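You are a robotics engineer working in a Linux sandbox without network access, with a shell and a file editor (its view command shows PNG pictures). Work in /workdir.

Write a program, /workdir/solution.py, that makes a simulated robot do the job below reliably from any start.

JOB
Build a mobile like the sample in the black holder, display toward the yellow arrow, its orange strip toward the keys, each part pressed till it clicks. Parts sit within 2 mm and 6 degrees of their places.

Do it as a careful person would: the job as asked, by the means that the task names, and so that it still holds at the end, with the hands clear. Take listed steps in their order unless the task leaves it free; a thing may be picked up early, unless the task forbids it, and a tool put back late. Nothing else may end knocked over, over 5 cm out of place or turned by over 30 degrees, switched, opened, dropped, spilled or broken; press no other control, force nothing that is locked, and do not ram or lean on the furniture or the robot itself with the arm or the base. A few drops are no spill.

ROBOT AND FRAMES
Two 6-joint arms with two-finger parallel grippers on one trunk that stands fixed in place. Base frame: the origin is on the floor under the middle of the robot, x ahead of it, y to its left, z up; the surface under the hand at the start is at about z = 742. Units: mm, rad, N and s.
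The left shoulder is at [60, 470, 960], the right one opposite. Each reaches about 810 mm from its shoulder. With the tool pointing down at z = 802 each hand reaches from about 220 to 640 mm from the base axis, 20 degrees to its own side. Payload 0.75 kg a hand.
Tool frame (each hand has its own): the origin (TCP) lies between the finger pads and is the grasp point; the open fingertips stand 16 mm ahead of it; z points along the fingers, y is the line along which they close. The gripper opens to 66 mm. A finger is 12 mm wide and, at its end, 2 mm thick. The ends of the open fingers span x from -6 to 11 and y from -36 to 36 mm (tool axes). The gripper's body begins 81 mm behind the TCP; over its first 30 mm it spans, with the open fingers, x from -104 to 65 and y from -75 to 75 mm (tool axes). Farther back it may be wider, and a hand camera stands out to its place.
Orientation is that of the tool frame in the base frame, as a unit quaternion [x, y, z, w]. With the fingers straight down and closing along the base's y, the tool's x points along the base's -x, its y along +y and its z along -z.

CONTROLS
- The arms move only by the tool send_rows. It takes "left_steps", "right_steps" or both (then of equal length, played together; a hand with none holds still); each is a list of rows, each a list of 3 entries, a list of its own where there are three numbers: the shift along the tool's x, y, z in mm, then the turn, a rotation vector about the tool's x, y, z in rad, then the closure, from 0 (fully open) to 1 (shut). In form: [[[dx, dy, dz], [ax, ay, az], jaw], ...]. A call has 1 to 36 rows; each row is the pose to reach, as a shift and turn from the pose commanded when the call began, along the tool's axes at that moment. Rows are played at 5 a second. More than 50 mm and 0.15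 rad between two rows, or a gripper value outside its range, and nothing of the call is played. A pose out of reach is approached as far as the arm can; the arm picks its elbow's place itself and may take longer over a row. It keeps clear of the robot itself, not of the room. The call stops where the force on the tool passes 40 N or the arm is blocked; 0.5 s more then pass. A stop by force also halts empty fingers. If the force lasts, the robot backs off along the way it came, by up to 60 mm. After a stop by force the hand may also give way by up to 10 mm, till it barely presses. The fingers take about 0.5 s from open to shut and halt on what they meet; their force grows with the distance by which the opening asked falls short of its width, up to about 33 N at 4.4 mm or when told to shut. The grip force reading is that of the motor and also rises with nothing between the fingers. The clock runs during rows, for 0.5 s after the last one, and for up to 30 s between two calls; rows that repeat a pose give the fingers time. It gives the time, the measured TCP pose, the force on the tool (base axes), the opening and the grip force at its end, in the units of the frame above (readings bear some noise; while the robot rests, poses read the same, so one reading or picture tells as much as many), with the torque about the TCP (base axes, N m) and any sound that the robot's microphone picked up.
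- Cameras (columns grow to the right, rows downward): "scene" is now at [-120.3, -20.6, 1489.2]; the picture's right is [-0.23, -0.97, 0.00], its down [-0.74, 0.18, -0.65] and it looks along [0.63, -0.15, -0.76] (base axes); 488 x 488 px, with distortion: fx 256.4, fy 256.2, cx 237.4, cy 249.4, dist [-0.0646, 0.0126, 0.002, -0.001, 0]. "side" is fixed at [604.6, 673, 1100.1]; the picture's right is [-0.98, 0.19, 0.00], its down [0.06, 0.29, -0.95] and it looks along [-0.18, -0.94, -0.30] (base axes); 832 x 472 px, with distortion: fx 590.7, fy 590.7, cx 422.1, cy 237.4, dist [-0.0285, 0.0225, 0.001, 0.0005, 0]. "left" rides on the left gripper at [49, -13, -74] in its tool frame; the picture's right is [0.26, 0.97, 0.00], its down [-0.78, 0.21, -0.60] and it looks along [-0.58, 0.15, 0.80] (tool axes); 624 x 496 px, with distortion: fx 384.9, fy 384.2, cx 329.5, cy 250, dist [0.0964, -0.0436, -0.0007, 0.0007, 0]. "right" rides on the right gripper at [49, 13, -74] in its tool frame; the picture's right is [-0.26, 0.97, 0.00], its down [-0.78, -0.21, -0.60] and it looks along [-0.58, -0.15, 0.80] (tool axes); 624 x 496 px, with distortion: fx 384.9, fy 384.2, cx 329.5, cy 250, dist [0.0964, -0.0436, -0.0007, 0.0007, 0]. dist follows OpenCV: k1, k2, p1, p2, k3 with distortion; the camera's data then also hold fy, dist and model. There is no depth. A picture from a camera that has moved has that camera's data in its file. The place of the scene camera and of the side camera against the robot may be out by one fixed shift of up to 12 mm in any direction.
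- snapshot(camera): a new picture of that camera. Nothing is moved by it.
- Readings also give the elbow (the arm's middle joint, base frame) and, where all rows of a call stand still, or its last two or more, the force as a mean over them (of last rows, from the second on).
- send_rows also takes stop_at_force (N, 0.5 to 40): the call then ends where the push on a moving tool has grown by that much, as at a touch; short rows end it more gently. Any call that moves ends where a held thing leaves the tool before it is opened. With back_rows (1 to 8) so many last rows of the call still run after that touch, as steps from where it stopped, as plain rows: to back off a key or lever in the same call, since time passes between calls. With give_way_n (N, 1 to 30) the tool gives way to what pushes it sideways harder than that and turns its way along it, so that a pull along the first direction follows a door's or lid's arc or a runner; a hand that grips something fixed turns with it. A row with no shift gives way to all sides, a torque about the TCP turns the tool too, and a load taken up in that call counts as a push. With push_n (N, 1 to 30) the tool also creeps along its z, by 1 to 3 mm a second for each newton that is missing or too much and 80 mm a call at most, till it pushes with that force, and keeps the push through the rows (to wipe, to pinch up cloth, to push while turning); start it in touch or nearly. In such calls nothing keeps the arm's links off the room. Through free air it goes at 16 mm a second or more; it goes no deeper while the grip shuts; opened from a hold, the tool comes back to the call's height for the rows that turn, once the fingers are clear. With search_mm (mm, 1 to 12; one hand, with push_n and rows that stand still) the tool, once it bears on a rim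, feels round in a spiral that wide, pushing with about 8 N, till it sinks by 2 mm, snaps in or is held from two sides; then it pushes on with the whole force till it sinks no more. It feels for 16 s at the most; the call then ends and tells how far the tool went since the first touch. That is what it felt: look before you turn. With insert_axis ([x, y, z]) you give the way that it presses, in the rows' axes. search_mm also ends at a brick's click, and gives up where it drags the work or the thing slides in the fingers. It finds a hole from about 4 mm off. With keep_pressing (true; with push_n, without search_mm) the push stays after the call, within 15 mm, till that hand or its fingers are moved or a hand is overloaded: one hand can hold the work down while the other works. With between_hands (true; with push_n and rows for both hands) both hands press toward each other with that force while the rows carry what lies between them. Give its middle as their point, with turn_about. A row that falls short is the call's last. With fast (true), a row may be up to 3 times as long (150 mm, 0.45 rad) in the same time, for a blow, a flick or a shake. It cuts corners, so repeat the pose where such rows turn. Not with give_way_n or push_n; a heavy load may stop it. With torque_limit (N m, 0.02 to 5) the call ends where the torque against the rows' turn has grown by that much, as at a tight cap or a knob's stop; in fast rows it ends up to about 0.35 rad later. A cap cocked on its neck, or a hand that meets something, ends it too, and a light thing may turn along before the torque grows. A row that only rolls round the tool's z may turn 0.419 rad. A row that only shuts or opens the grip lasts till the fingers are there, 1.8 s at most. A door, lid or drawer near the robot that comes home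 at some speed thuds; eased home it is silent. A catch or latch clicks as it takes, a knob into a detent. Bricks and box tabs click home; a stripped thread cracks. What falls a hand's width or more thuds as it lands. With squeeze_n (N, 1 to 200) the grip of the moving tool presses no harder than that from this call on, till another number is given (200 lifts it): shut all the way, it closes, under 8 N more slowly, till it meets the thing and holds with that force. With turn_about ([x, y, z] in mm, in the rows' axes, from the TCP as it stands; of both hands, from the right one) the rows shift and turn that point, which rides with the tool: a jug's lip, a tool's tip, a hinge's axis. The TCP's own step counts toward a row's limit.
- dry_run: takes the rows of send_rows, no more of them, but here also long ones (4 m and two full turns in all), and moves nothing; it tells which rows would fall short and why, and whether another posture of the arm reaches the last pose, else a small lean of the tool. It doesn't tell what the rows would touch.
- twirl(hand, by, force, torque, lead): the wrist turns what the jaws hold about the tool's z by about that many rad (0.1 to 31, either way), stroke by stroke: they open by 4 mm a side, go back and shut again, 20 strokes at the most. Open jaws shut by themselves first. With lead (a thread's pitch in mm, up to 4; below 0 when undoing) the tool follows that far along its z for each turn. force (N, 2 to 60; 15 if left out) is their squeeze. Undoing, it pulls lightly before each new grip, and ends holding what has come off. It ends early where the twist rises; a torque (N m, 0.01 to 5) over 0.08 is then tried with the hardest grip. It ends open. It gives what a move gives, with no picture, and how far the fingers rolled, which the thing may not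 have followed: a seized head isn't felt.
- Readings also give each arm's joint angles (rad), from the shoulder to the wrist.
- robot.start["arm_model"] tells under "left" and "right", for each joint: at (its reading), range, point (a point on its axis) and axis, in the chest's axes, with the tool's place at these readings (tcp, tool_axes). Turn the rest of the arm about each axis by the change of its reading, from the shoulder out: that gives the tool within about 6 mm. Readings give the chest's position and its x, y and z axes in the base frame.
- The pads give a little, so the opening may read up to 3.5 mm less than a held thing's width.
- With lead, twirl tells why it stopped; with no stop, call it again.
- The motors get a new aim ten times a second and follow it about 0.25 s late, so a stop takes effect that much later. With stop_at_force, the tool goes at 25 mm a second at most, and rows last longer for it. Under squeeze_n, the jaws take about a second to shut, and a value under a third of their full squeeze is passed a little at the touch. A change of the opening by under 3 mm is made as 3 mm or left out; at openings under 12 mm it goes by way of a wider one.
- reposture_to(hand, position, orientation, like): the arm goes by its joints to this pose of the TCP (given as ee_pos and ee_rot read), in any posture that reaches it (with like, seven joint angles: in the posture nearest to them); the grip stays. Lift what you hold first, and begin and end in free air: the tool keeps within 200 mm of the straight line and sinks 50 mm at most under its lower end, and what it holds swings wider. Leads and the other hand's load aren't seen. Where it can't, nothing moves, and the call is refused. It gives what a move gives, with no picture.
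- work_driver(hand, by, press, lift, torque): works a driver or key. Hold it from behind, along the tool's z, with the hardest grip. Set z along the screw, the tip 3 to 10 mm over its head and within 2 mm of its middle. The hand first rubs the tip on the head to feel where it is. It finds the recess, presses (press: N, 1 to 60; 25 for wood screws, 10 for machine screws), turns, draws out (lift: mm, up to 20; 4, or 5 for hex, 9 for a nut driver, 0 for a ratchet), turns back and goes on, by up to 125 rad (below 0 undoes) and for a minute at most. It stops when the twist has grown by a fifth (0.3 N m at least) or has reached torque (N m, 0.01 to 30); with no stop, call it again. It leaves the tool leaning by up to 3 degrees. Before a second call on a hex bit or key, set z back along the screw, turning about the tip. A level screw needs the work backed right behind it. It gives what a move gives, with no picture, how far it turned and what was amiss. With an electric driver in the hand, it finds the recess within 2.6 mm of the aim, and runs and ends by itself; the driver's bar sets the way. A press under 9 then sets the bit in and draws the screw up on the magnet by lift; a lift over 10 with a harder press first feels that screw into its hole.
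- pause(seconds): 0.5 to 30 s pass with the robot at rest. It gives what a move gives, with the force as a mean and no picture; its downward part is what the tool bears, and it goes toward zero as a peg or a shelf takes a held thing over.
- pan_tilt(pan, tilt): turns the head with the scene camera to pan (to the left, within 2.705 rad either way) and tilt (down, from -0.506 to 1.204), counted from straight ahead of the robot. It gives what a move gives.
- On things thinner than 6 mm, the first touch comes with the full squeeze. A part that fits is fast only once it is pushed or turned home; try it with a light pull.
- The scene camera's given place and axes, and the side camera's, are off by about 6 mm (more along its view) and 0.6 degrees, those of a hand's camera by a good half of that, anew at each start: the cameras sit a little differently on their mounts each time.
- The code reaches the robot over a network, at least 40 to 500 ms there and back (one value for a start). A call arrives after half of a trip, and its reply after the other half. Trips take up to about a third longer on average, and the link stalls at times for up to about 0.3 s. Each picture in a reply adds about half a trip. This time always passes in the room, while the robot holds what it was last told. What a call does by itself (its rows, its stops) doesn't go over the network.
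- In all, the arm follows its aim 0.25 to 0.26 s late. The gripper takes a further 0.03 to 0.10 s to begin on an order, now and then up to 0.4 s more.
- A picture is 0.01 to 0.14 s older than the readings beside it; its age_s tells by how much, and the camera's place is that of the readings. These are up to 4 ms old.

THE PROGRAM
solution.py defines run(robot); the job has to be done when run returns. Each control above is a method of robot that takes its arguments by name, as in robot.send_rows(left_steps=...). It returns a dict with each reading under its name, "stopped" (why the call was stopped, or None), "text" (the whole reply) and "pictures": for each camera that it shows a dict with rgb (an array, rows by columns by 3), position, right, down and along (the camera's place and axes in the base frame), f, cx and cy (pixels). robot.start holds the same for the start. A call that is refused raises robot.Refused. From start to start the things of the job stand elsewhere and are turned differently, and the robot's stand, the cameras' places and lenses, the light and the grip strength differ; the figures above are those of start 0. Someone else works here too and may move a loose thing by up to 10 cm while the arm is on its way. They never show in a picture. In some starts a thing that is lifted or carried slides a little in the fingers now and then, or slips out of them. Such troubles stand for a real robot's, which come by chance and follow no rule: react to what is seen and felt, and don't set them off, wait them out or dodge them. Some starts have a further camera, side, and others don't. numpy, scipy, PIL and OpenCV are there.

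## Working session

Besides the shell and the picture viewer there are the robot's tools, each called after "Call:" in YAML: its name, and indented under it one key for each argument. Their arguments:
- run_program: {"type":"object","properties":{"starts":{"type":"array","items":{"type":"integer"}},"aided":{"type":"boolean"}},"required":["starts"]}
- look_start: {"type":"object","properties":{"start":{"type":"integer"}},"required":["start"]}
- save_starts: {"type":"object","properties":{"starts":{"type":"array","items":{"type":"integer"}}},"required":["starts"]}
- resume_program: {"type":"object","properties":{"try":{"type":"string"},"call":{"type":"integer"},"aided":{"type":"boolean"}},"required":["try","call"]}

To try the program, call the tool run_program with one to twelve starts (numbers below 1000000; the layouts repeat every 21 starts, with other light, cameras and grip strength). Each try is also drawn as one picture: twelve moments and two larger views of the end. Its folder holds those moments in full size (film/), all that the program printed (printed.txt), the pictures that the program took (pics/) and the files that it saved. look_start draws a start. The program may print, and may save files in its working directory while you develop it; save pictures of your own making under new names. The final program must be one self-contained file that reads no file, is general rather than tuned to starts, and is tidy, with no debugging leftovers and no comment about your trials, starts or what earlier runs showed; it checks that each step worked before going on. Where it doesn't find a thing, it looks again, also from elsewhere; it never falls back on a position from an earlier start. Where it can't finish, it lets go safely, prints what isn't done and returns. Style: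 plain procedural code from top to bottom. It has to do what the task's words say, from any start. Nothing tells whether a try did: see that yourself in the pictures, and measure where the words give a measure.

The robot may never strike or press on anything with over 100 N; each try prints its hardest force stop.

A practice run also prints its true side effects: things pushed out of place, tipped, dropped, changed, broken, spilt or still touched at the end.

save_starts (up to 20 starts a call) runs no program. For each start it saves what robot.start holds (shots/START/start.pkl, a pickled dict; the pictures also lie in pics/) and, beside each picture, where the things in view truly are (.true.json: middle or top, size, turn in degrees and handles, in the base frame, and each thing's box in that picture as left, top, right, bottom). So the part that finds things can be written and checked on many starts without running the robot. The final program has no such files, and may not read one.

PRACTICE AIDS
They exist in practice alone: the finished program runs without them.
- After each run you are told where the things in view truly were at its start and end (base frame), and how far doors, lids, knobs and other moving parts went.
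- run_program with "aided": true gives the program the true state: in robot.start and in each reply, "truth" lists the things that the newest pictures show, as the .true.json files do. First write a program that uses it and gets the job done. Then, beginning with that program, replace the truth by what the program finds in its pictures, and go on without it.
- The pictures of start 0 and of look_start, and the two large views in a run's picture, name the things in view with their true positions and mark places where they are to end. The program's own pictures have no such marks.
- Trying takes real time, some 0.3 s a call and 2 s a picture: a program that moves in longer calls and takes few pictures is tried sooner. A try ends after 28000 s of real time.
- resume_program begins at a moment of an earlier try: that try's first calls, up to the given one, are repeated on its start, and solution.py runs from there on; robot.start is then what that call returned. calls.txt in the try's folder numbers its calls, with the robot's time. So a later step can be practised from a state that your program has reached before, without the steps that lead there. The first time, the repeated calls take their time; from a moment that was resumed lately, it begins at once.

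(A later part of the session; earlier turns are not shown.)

```bash
cd /workdir && ls && wc -l src/*.py && cat solution.py | head -40
```

```text
__pycache__
ana.py
ba.py
bodyfit.py
build.py
calib0.py
dbg.py
dev.py
e1.py
ed.py
errfit.py
exp.py
harness.py
kin.py
pics
plot.py
refit.py
runs
shots
show.py
sol.py
solution.py
src
src_ctx3
src_ctx4
start0
t1.py
t10.py
t11.py
t12.py
t13.py
t14.py
t15.py
t16.py
t17.py
t18.py
t19.py
t2.py
t20.py
t21.py
t22.py
t23.py
t24.py
t25.py
t26.py
t27.py
t3.py
t30.py
t31.py
t32.py
t33.py
t34.py
t35.py
t36.py
t37.py
t38.py
t39.py
t4.py
t40.py
t41.py
t42.py
t43.py
t44.py
t45.py
t46.py
t5.py
t6.py
t7.py
t8.py
t9.py
tmp
vis.py
  118 src/a_base.py
   95 src/b_models.py
  223 src/c_vision.py
   83 src/d_map.py
  277 src/e_motion.py
  284 src/f_survey.py
  383 src/g_assemble.py
 1463 total
import sys
sys.path.insert(0,'/workdir')
import sol, harness
def run(robot):
    spy=harness.Spy(robot,None)
    try: sol.run(spy)
    finally: spy.save()
```

```bash
cd /workdir && cat src/a_base.py src/b_models.py src/c_vision.py
```

```text
"""Build a mobile in its holder: body, display, keycaps and cover, each pressed till it clicks.

Poses are 4x4 matrices in mm. The arms' readings are off by fixed joint offsets, so every picture
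of a part also goes into a running calibration of the arm that took it.
"""
import base64
import zlib
from types import SimpleNamespace as Record

import cv2
import numpy as np
from scipy import fft
from scipy.spatial.transform import Rotation

# ---------------------------------------------------------------- geometry

X, Y, Z = np.eye(3)


def frame(shift=(0, 0, 0), turn=(0, 0, 0)):
    """Pose (or stack of poses) from a shift and a rotation vector."""
    shift, turn = np.broadcast_arrays(np.array(shift, float), np.array(turn, float))
    pose = np.zeros(shift.shape[:-1] + (4, 4))
    pose[..., :3, :3] = Rotation.from_rotvec(turn.copy()).as_matrix()
    pose[..., :3, 3] = shift
    pose[..., 3, 3] = 1
    return pose


def step_of(pose):
    """The six numbers that frame() turns into this pose."""
    return np.concatenate([pose[..., :3, 3], Rotation.from_matrix(pose[..., :3, :3]).as_rotvec()], -1)


def step_between(start, end):
    return step_of(np.linalg.inv(start) @ end)


def moved(pose, points):
    return np.asarray(points, float) @ pose[:3, :3].T + pose[:3, 3]


def lattice(low, high, counts):
    """Points that fill a box evenly."""
    return np.stack(np.meshgrid(*map(np.linspace, low, high, counts)), -1).reshape(-1, 3)


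def yaw_of(pose):
    return np.arctan2(pose[1, 0], pose[0, 0])


def distance(one, other):
    return np.linalg.norm(one[:3, 3] - other[:3, 3])


# ---------------------------------------------------------------- the robot

SHOULDER = {"left": (60, 470, 960), "right": (60, -470, 960)}
UPPER_ARM, FOREARM, HAND = 305.85, 300.0, 199.75
JOINTS = ((Z, 0), (Y, 0), (Y, UPPER_ARM), (X, FOREARM), (Y, 0), (X, 0))
FLANGE = frame((HAND, 0, 0), Y * np.pi / 2)
OPEN, EMPTY = 66.0, 2.5
TIP = np.array([3.3, 0, 16])
FINGER_HULLS = (
    [(-2.5, 0, 16), (9, 0, 16), (9, 1, 16), (-2.5, 1, 16), (-15, 0, -55), (-15, 25, -55), (23, 4, -40), (22, 23, -38)],
    [(29, 5, -47), (29, 27, -47), (33, 5, -56), (33, 27, -56), (25, 30, -68), (25, 5, -68), (-15, 2, -55),
     (-15, 30, -55)],
)


def forward(hand, joints):
    """Tool pose (or stack of poses) at these joint angles."""
    pose = frame(SHOULDER[hand])
    for index, (axis, length) in enumerate(JOINTS):
        pose = pose @ frame(X * length, joints[..., index, None] * axis)
    return pose @ FLANGE


def inverse(hand, pose):
    """Joint angles for a tool pose, elbow up; out of reach the elbow comes out straight."""
    wrist = pose[:3, 3] - HAND * pose[:3, 2] - SHOULDER[hand]
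    bend = np.arccos(np.clip((wrist @ wrist - UPPER_ARM ** 2 - FOREARM ** 2) / (2 * UPPER_ARM * FOREARM), -1, 1))
    waist = np.arctan2(wrist[1], wrist[0])
    lift = (-np.arctan2(wrist[2], np.hypot(wrist[0], wrist[1]))
            - np.arctan2(FOREARM * np.sin(bend), UPPER_ARM + FOREARM * np.cos(bend)))
    rest = (frame(turn=Z * waist) @ frame(turn=Y * (lift + bend))).T @ pose @ np.linalg.inv(FLANGE)
    return np.array([waist, lift, bend, np.arctan2(rest[1, 0], -rest[2, 0]),
                     np.arccos(np.clip(rest[0, 0], -1, 1)), np.arctan2(rest[0, 1], rest[0, 2])])


def read_pose(reading, hand):
    return frame(reading[hand + "_ee_pos"], Rotation.from_quat(reading[hand + "_ee_rot"]).as_rotvec())


def camera_pose(picture):
    axes = np.array([picture["right"], picture["down"], picture["along"]], float).T
    return frame(picture["position"], Rotation.from_matrix(axes).as_rotvec())


def new_arm(start, hand):
    """State of one arm. Its errors: six joint offsets, then the camera's shift and turn on its mount."""
    pose = read_pose(start, hand)
    return Record(hand=hand, errors=np.zeros(12), mount=np.linalg.inv(pose) @ camera_pose(start["pictures"][hand]),
                  command=pose, joints=inverse(hand, pose), width=start[hand + "_width"], jaw=0.0, load=None)


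def true_mount(arm):
    return arm.mount @ frame(arm.errors[6:9], arm.errors[9:])


def true_tool(arm, joints):
    return forward(arm.hand, joints + arm.errors[:6])


def true_camera(view):
    return true_tool(view.arm, view.joints) @ true_mount(view.arm)


# ---------------------------------------------------------------- the things

MAT_Z = 742.0
MAT, PLATE, BOARD, METAL, BLACK = (50, 125, 135), (55, 60, 68), (60, 115, 75), (200, 205, 210), (30, 32, 36)
ORANGE, YELLOW, RED, SCREEN, GREY = (225, 115, 40), (235, 210, 35), (190, 90, 100), (140, 165, 150), (125, 125, 125)
BOARD_Z = 7.4
CAP_SIZE = np.array([15.0, 11.4, 6.6])
KEYPAD = ("call", None, "end", "1", "2", "3", "4", "5", "6", "7", "8", "9", "*", "0", "#")
KEY_PLACES = {key: (16.6 * (index % 3 - 1), -13.0 * (index // 3), 8.0) for index, key in enumerate(KEYPAD) if key}

# The keys' legends in the keypad's order: ink in four shades, 42 by 31 dots at three to the mm, bottom row first.
LEGEND_INK = """
eNrtXIF26yoMQ8r///NrwBhDSRFb1273Neds7W01CGALyyY3pZ0LPA6e1+23veMRfhMVefv68UVvs17ExZU+17uv2+rwXAhbjNvL+Ule8Pzqi1TW/fYx
j/Mj3N6aKQDdwuNE3b5j/snvUnmH87uw7ix/QiZr4UD97Pwk3CWbVWWDPP85Rx5HsNTzFpDWbZ63NSDZIc/vkH3ghsjfzds8x5EdyN7jEmlDLn7F8gq7
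99vEj4vkc1bX6WO5r/GOQl7MToHiLGwXIn9qrJiwuj7T/kOLmdcOhdpgjnY6PTuii3uc81H2abSPI93YotG9nsaBiNCemMxiMhJGmlfIvCc70l8zkpW/
K2JA0pFuhsbHpe0ZktUKT1qqczDtPd6nt10RvEAezp9womQjRfOsgkRDZtpvDflaHPAGGNaouWaKjlVXuWx52aU/jrHtR4sL6W6Rvs2KryN8rddxaHgG
ksXGj2LtxDpmf9RcH8EcTB/k/wcJiygFpDG3hDQWpnKLg4c/NmNt7JCRxlKvDxUtUHzAYCtWnG1dr2dFvStecfrddchI7iEpUTb7yV3Zme6MXaslTHLN
Fm5phLLo7qwpckxK9uMP8gKGSvaCK58orRQ0OHM1OhIFeQpwPtpcLE5GhvW9j9A8BNu8zrvGV+cV8ua24i40IqBgS1B6hy/lchNm3c6XY4cWJvR6c23Q
GKKyN8aKd6Ej9FgRv0ZAq534zoYkLubKQCiSYmDFlX02Ulw4J4L8WnkcurQhjUJgL0iz6XNlWOkwIydbuPsmaaK+MU+/H/uAiqeWHdpSiGNC2z4w3sJR
7rNbOnbTXmi2pRImnlxZx/Oppc1Oddp9EnHizMLu7Yx7/KkZsWIhSWZFuKEuLbnKHZkV+W+wYgKepaB/Raw49fzvmecLkJC2LbNTMVD1+AEa0pNdhSML
jfDwEpz3XoK+2zsLsAqyZRjbiKypAZnYObEzWA7tak2lMqlBe6R9lRVORdb+RyTS0Ls32pCWS29IMsjMXruWADTVFB5iFhCSyg0ZXMU4qNlShmpWV5df
FbmSJUNGWv+/UTn3/QLhd/5BKbz8UVbcixXXG5IaKyY5VsRXYkVBc2FXyFUkCuNZzXW2TRsSJVSsJDJL53ubRjEuZR+Iv4y0pXBkPiFxFyfnNtlizCDI
bTqDMKYpfGJqx2w1nxItXiHZTCvBixndgKEEN/J2mbilxX8CScljZZvfQPah2utp8T44xEWs2MZkWVr2UXbHijE3hfTqQHFTQi9ZMY5dyddxnWOB9btO
G7olg2t9VHXmgj+78zRTJO4aqsi2kpZXBAaka+1cEM86+7C8IuY8X03PjkCkgGyzZKq8HpPI6A7pM28Hf0ryM9fQUzln4eFvJ+SM4WCpR7CNqMp8KGQj
WN2ewt7OZYJrBmuzsDT5KhIgRZRS3UhW0AlvziuWfE5IKpacN7qb+jOxot7FZh3jbcgfKX7Ou5/N3BSJ6cT13fvZIMB3xnmjhfkyO2aqQ2yefVmmkKEf
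rhwrgv6HxYQrN48lFHYZyNqQH7G9yNc+jck2orYWMD+TSRf9c0jciAHgs6qWw/WGvKLIYMvzin9WQR9bCnqtJpTKXVOElHPpSi1SR2LMgJZUGdllIzmL
Ki2xaNL04HXvhNdcsq0P3wdqpCcAEarAMWKpMx+RREw0jmI3IGGl6GnOH1m6s4a3rrctjg9JjmC/XUmKcTUp7UVSZURi0NCSWm1Zb8llzOVE6kaJ8YnV
Fry12uJPogQZE/75N/OK+oaprJAsoCEbiPn5+pwivDixjgPdY5+bvQqC0kJAE6WmPdGprlZzsBQkag7Orakd5Bzr2pVFMQtEXJU70pN7fuaknfjJnBmM
LijoQ6npx/k+5F2GW0h9N5Rr0BIng1IOUFLQus3/FQH9nlPcn8P2n+vrm51gPeXhEwgJ42K36llmUUxToojmVNIxlUonco5v1awVrcn1Xp8PBxy4SJvc
j150cOr5htfyI+4OK9ZAEdg7r8hfdjJnM8lIqvapZpYp64oQNq4FOlShpoUPw2E3HYlnBURfQvKtvT8NGUJRqKt5rE1JSTF2on8dDA5pjO/afPfM6a8L
G+0haA4PuPC+KL+poK+elXnpE3+inG6pMSG26P5iFa6M/9/ARffj87erG5WQ48PH15tBOAxJKXu0OE5e83GlTrCqim4MaXPuuUwjTJ59vkZSQMLPZ9gr
lKju8YTaw6NCmxs3GmYST577bQ8Rug8P9S9a7V78+g82piuN
"""
LEGENDS = dict(zip(KEY_PLACES, np.frombuffer(zlib.decompress(base64.b64decode(LEGEND_INK)), np.uint8)
                   .reshape(-1, 31, 42).astype(np.float32)))


def rounded(x, y, width, length, radius=0.0):
    """Corners of a rounded rectangle, anticlockwise."""
    return [(x + side * (width / 2 - radius) + radius * np.cos(angle),
             y + end * (length / 2 - radius) + radius * np.sin(angle))
            for quarter, (side, end) in enumerate(((1, 1), (-1, 1), (-1, -1), (1, -1)))
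            for angle in np.linspace(quarter, quarter + 1, 9) * np.pi / 2]


def outline(corners, z, inside, outside, spacing=2.0, wall=0.0):
    """Samples along a closed outline, a row each: point, tangent, colour step inward, wall.

    wall is the height of a side below the outline that has the inside's colour.
    """
    corners = np.array(list(corners) + [corners[0]], float)
    way = np.r_[0, np.cumsum(np.linalg.norm(np.diff(corners, axis=0), axis=1))]
    count = int(way[-1] / spacing)
    stops = (np.arange(count) + 0.5) * way[-1] / count
    here, ahead = (np.c_[np.interp(stops + lead, way, corners[:, 0]), np.interp(stops + lead, way, corners[:, 1]),
                         np.full(count, z)] for lead in (0, 0.01))
    colour = np.subtract(inside, outside)
    return np.c_[here, (ahead - here) * 100, np.tile(np.r_[colour / np.linalg.norm(colour), wall], (count, 1))]


EDGES = {
    "holder": np.vstack([outline(rounded(0, 0, 91, 171, 6), 8, PLATE, MAT, 3.5, wall=8),
                         outline([(-11, 72.8), (11, 72.8), (0, 84)], 8.3, YELLOW, PLATE, 1)]),
    "body": np.vstack([outline(rounded(0, 16.5, 24, 4.4, 0.8), BOARD_Z + 0.3, ORANGE, BOARD),
                       outline(rounded(0, 61, 16, 5.3, 1), BOARD_Z, YELLOW, BOARD, 1.5),
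                       outline(rounded(0, 0, 6.6, 4.7, 1.5), 14, BLACK, METAL)]
                      + [outline(rounded(x, y, 6.3, 6.3, 3.15), BOARD_Z, METAL, BOARD)
                         for x, y, _ in KEY_PLACES.values()]),
    "display": np.vstack([outline(rounded(0, 2.25, 41.5, 31.5, 1.2), 4, SCREEN, BLACK, 1.5),
                          outline(rounded(0, -17.2, 24.7, 4.5, 0.8), 4, ORANGE, GREY, 1)]),
    "cover": np.vstack([outline(rounded(0, 0, 58, 132, 6), 5, RED, GREY, 3),
                        outline(rounded(0, -26.1, 51.3, 66.7), 5, GREY, RED, 3),
                        outline(rounded(0, 35.95, 40.8, 31), 5, GREY, RED)]),
}
SIZES = {"holder": (91, 171, 8), "body": (58, 132, BOARD_Z), "display": (46, 40, 4), "cover": (58, 132, 5),
         "cap": CAP_SIZE}
LEAST_SHARE = {"holder": 0.85, "body": 0.85, "display": 0.85, "cover": 0.72}
REST_HEIGHT = 11.0
SEATS = {"body": (0, 0, 14), "display": (0, 34, BOARD_Z), **KEY_PLACES, "cover": (0, 0, BOARD_Z)}


def finger_edges(arm):
    """The open fingers' outline in the tool's frame, as the hand's camera sees it."""
    rows = []
    for side in (-1, 1):
        beside_camera = side * arm.mount[1, 3] > 0
        corners = np.array([(16.0, 9, -13.7), (8.6, 0, 16.3), (-2.3, 0, 16.8), (-4.9, 0, -13.2)] if beside_camera
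                           else [(15.9, 9, -14.3), (8.7, 0, 15.7), (-1.6, 0, 15.6), (-7.8, 0, -14.4)])
        corners = ((corners + Y * arm.width / 2) * (1, side, 1))[::side]
        for start, end in zip(corners, corners[1:]):
            rest = np.r_[(end - start) / np.linalg.norm(end - start), -0.3, -0.68, -0.68, 0]
            rows += [np.r_[start + share * (end - start), rest] for share in np.linspace(0.1, 0.9, 16)]
    return np.array(rows)


# ---------------------------------------------------------------- pictures

def new_view(arm, picture):
    """A hand camera's picture with the arm's joint angles and a mask of what the fingers leave free."""
    view = Record(arm=arm, rgb=cv2.GaussianBlur(picture["rgb"].astype(np.float32), (0, 0), 0.6),
                  joints=inverse(arm.hand, camera_pose(picture) @ np.linalg.inv(arm.mount)),
                  focus=np.array([picture["f"], picture.get("fy", picture["f"])]),
                  centre=np.array([picture["cx"], picture["cy"]]), lens=picture.get("dist", np.zeros(5)))
    view.free = np.zeros(view.rgb.shape[:2], np.uint8)
    view.free[5:-5, 5:-5] = 1
    for side in (-1, 1):
        for hull in FINGER_HULLS:
            mask_out(view, (np.array(hull) + Y * arm.width / 2) * (1, side, 1))
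    view.free = cv2.erode(view.free, np.ones((5, 5), np.uint8))
    return view


def mask_out(view, corners):
    """Take what lies between these corners, given in the tool's frame, out of the picture's free part."""
    pixels = project(view, moved(np.linalg.inv(true_mount(view.arm)), corners))
    cv2.fillConvexPoly(view.free, cv2.convexHull(pixels.astype(np.int32)), 0)


def view_for(view, kind):
    """The view as it serves for this kind of part: lamps mirror in the display and wash out its edges."""
    if kind != "display":
        return view
    glare = cv2.dilate((view.rgb.min(2) > 200).astype(np.uint8), np.ones((5, 5)))
    return Record(**{**vars(view), "free": view.free * (1 - glare)})


def project(view, points):
    """Pixels of points given in the camera's frame."""
    flat = points[..., :2] / np.maximum(points[..., 2:], 1)
    x, y = flat[..., 0], flat[..., 1]
    k1, k2, p1, p2, k3 = view.lens
    r2 = np.minimum(x * x + y * y, 1.5)
    radial = 1 + r2 * (k1 + r2 * (k2 + r2 * k3))
    bent = np.stack([x * (radial + 2 * p1 * y + 2 * p2 * x) + p2 * r2,
                     y * (radial + 2 * p2 * x + 2 * p1 * y) + p1 * r2], -1)
    return bent * view.focus + view.centre


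def sample(image, pixels):
    return cv2.remap(image, pixels.astype(np.float32), None, cv2.INTER_LINEAR)


def in_sight(view, points):
    """Which points, given in the camera's frame, fall on a free part of the picture."""
    ahead = points[:, 2] > 0.6 * np.linalg.norm(points, axis=1)
    return ahead & (sample(view.free, project(view, points)[None])[0] > 0)


def plane_grid(size, scale):
    x, y = np.meshgrid(*[(np.arange(count) - (count - 1) / 2) / scale for count in size])
    return np.dstack([x, y, 0 * x])


def flat_picture(view, plane, size, scale):
    """The plane as seen from above, x along the columns and y along the rows, and its mask."""
    pixels = project(view, moved(np.linalg.inv(true_camera(view)) @ plane, plane_grid(size, scale)))
    return sample(view.rgb, pixels), sample(view.free, pixels) > 0


def pixel_slopes(view, pose, points, normals):
    """Pixels of the points, and how they move along the normals with the six steps of the pose."""
    pixels = project(view, moved(pose, points))
    nudges = np.array([1e-2] * 3 + [1e-4] * 3)
    slopes = [((project(view, moved(pose @ frame(nudge[:3], nudge[3:]), points)) - pixels) * normals).sum(1)
              for nudge in np.diag(nudges)]
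    return pixels, np.array(slopes).T / nudges


def find_steps(view, pixels, along, colours, span):
    """Where the colour step lies across each edge sample, within span pixels, and whether it is clear."""
    inward = along[:, ::-1] * (1, -1)
    offsets = np.arange(-span - 1, span + 2)
    lines = pixels[:, None] + offsets[:, None] * inward[:, None]
    profile = sum(sample(view.rgb, lines + aside * along[:, None]) for aside in (-1, 0, 1)) / 3
    rise = np.gradient((profile * colours[:, None]).sum(2), axis=1)
    crests = rise * (rise >= np.roll(rise, 1, 1)) * (rise >= np.roll(rise, -1, 1))
    best = 1 + np.argmax((crests * np.exp(-0.5 * (offsets / span) ** 2))[:, 1:-1], axis=1)
    before, peak, after = (rise[np.arange(len(best)), best + side] for side in (-1, 0, 1))
    clear = crests[np.arange(len(best)), best] > 4
    shift = offsets[best] + 0.5 * (after - before) / np.maximum(2 * peak - before - after, 1e-3)
    return pixels + (shift * clear)[:, None] * inward, inward, clear


def fit_edges(view, edges, guess, play, reaches=(4, 2, 1, 1), masked=True):
    """Fit a model to the picture's edges, starting from a pose in the camera's frame.

    play is how far each of the pose's six steps may differ from the guess. Bright areas look a little
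    too wide, which is fitted along. The result holds the pose, the share of the visible edges that
    agree, the share of all that do, and the evidence as linear equations.
    """
    pose, bloom = guess, 0.0
    for reach in reaches:
        used = in_sight(view, moved(pose, edges[:, :3])) if masked else np.ones(len(edges), bool)
        if used.sum() < 20:
            return None
        points, tangents, colours, walls = np.split(edges[used], (3, 6, 9), axis=1)
        facing = ((np.linalg.inv(pose)[:3, 3] - points) * np.cross(tangents, Z)).sum(1) > 0
        points = points - walls * facing[:, None] * Z
        pixels = project(view, moved(pose, points))
        along = project(view, moved(pose, points + 0.1 * tangents)) - pixels
        span = max(3, int(reach * view.focus[0] / np.linalg.norm(pose[:3, 3])))
        target, inward, clear = find_steps(view, pixels, along / np.linalg.norm(along, axis=1)[:, None], colours, span)
        brighter = np.sign(colours.sum(1))
        for tolerance in np.geomspace(span / 2, span / 5, 4):
            pixels, slopes = pixel_slopes(view, pose, points, inward)
            miss = ((target - pixels) * inward).sum(1) - bloom * brighter
            weight = clear / np.hypot(1, (miss / tolerance) ** 2)
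            evidence = np.vstack([np.c_[brighter, slopes, miss] * weight[:, None], np.r_[2, np.zeros(6), -2 * bloom]])
            expected = np.c_[np.zeros(6), np.eye(6), step_between(pose, guess)] / np.array(play)[:, None]
            system = np.vstack([evidence, expected])
            step = np.linalg.lstsq(system[:, :7], system[:, 7], rcond=None)[0]
            fitted, pose, bloom = pose, pose @ frame(step[1:4], step[4:]), bloom + step[0]
    agree = clear & (abs(miss) < 1.0)
    return Record(pose=fitted, evidence=np.linalg.qr(evidence, mode="r")[1:7, 1:], share=agree.mean(),
                  used=used, agree=agree,  # dev
                  seen=agree.sum() / len(edges))


def search_edges(view, edges, centre, size, scale=0.4):
    """Likeliest pose of a model that lies level somewhere in a square about the centre."""
    count = cv2.getOptimalDFTSize(int(size * scale))
    rgb, free = flat_picture(view, frame(centre + Z * np.median(edges[:, 2])), (3 * count, 3 * count), 3 * scale)
    free = cv2.erode(cv2.resize(free.astype(np.float32), (count, count), interpolation=cv2.INTER_AREA), None) > 0.9
    rgb = cv2.GaussianBlur(cv2.resize(rgb, (count, count), interpolation=cv2.INTER_AREA), (0, 0), 0.6).transpose(2, 0, 1)
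    slope = np.gradient(rgb, axis=2) + 1j * np.gradient(rgb, axis=1)
    spectrum = fft.fft2((slope * free / (np.linalg.norm(slope, axis=0) + 8)).astype(np.complex64))
    best_score, best_pose = -1, None
    for yaw in np.radians(np.arange(0, 360, 6)):
        places = (edges[:, 0] + 1j * edges[:, 1]) * np.exp(1j * yaw) * scale
        inward = (edges[:, 3] + 1j * edges[:, 4]) * np.exp(1j * yaw) * 1j
        pattern = np.zeros((3, count, count), np.complex64)
        np.add.at(pattern, (slice(None), np.round(places.imag).astype(int), np.round(places.real).astype(int)),
                  inward * edges[:, 6:9].T)
        scores = fft.ifft2((spectrum * fft.fft2(pattern).conj()).sum(0)).real
        row, column = np.unravel_index(scores.argmax(), scores.shape)
        if scores[row, column] > best_score:
            best_score = scores[row, column]
            best_pose = frame(centre + np.r_[(np.array([column, row]) - (count - 1) / 2) / scale, 0], Z * yaw)
    return best_pose


def cap_spots(view, mat_z, scale=1.0, count=600):
    """Places on the mat where something the size of a keycap stands out from it."""
    camera = true_camera(view)
    plane = frame(np.r_[camera[:2, 3] + 150 * camera[:2, 2], mat_z + 5])
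    rgb, free = flat_picture(view, plane, (count, count), scale)
    ground = cv2.medianBlur(rgb.astype(np.uint8), 45).astype(np.float32) + 1
    change = np.log((rgb + 8) / (ground + 8))
    marked = (change[..., 0] > 0.3) | (change[..., 1] - change[..., 2] > 0.18)
    marked = cv2.morphologyEx((marked & free).astype(np.uint8), cv2.MORPH_CLOSE, np.ones((4, 4)))
    marked = cv2.morphologyEx(marked, cv2.MORPH_OPEN, np.ones((5, 5)))
    free = cv2.erode(free.astype(np.uint8), np.ones((19, 19)))
    spots = []
    _, _, boxes, middles = cv2.connectedComponentsWithStats(marked)
    for (_, _, width, height, area), middle in zip(boxes[1:], middles[1:]):
        column, row = middle.astype(int)
        spot = moved(plane, np.r_[(middle - (count - 1) / 2) / scale, -5])
        slant = np.linalg.norm(spot[:2] - camera[:2, 3]) / (camera[2, 3] - mat_z)
        if 45 < area < 330 and max(width, height) < 27 and free[row, column] and slant < 1.0:
            spots.append(spot)
    return spots


def unit_pattern(patches):
    """Patches as rows without mean and of length one, so that their products are correlations."""
    rows = patches.reshape(patches.shape[:-2] + (-1,))
    rows = rows - rows.mean(-1, keepdims=True)
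    return rows / np.sqrt(np.einsum("...i,...i", rows, rows) + 1e-3)[..., None]


def vertex(scores, best):
    """How far the true peak of a row of scores lies from its best entry."""
    if not 0 < best < len(scores) - 1:
        return 0.0
    before, peak, after = scores[best - 1:best + 2]
    return 0.5 * (after - before) / max(2 * peak - before - after, 1e-6)


def match_legends(view, guess, keys, turns, reach, stride=1):
    """For each key, how well its legend fits a cap about this pose, and the pose that fits best."""
    margin = round(3 * reach)
    top = np.linalg.inv(true_camera(view)) @ guess @ frame(Z * CAP_SIZE[2])
    grid = plane_grid((42 + 2 * margin, 31 + 2 * margin), 3)
    points = np.concatenate([moved(top @ turned, grid) for turned in frame(turn=np.outer(turns, Z))])
    greys = sample(view.rgb, project(view, points)).mean(2).reshape(len(turns), *grid.shape[:2])
    windows = np.lib.stride_tricks.sliding_window_view(greys, (31, 42), (1, 2))[:, ::stride, ::stride, ::stride, ::stride]
    softness = np.hypot(0.4 * stride, 2.2 * np.linalg.norm(top[:3, 3]) / view.focus[0])
    legends = np.array([cv2.GaussianBlur(LEGENDS[key], (0, 0), softness)[::stride, ::stride]
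                        * (1 if key in ("call", "end") else -1) for key in keys])
    found = []
    for key, scores in zip(keys, np.moveaxis(unit_pattern(windows) @ unit_pattern(legends).T, -1, 0)):
        turn, row, column = np.unravel_index(scores.argmax(), scores.shape)
        shift = np.array([column + vertex(scores[turn, row], column), row + vertex(scores[turn, :, column], row)])
        angle = np.interp(turn + vertex(scores.max(axis=(1, 2)), turn), range(len(turns)), turns)
        pose = guess @ frame(turn=Z * turns[turn]) @ frame(np.r_[(shift * stride - margin) / 3, 0],
                                                            Z * (angle - turns[turn]))
        found.append(Record(key=key, score=float(scores.max()), pose=pose))
    return sorted(found, key=lambda match: -match.score)


def fit_cap(view, guess, key):
    return match_legends(view, guess, [key], np.linspace(-0.1, 0.1, 7), 1.3)[0]


def seek_cap(view, guess, key):
    """The best match for this key within some millimetres and degrees of the guess."""
    return fit_cap(view, match_legends(view, guess, [key], np.linspace(-0.3, 0.3, 7), 4, 2)[0].pose, key)


def read_cap(view, spot):
    """The cap that lies face up at this spot, with its lead over the next likeliest key."""
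    rough = match_legends(view, frame(spot), list(KEY_PLACES), np.radians(np.arange(0, 360, 8)), 4, 2)
    best, second = sorted((fit_cap(view, match.pose, match.key) for match in rough[:4]),
                          key=lambda match: -match.score)[:2]
    best.lead = best.score - second.score
    return best
```

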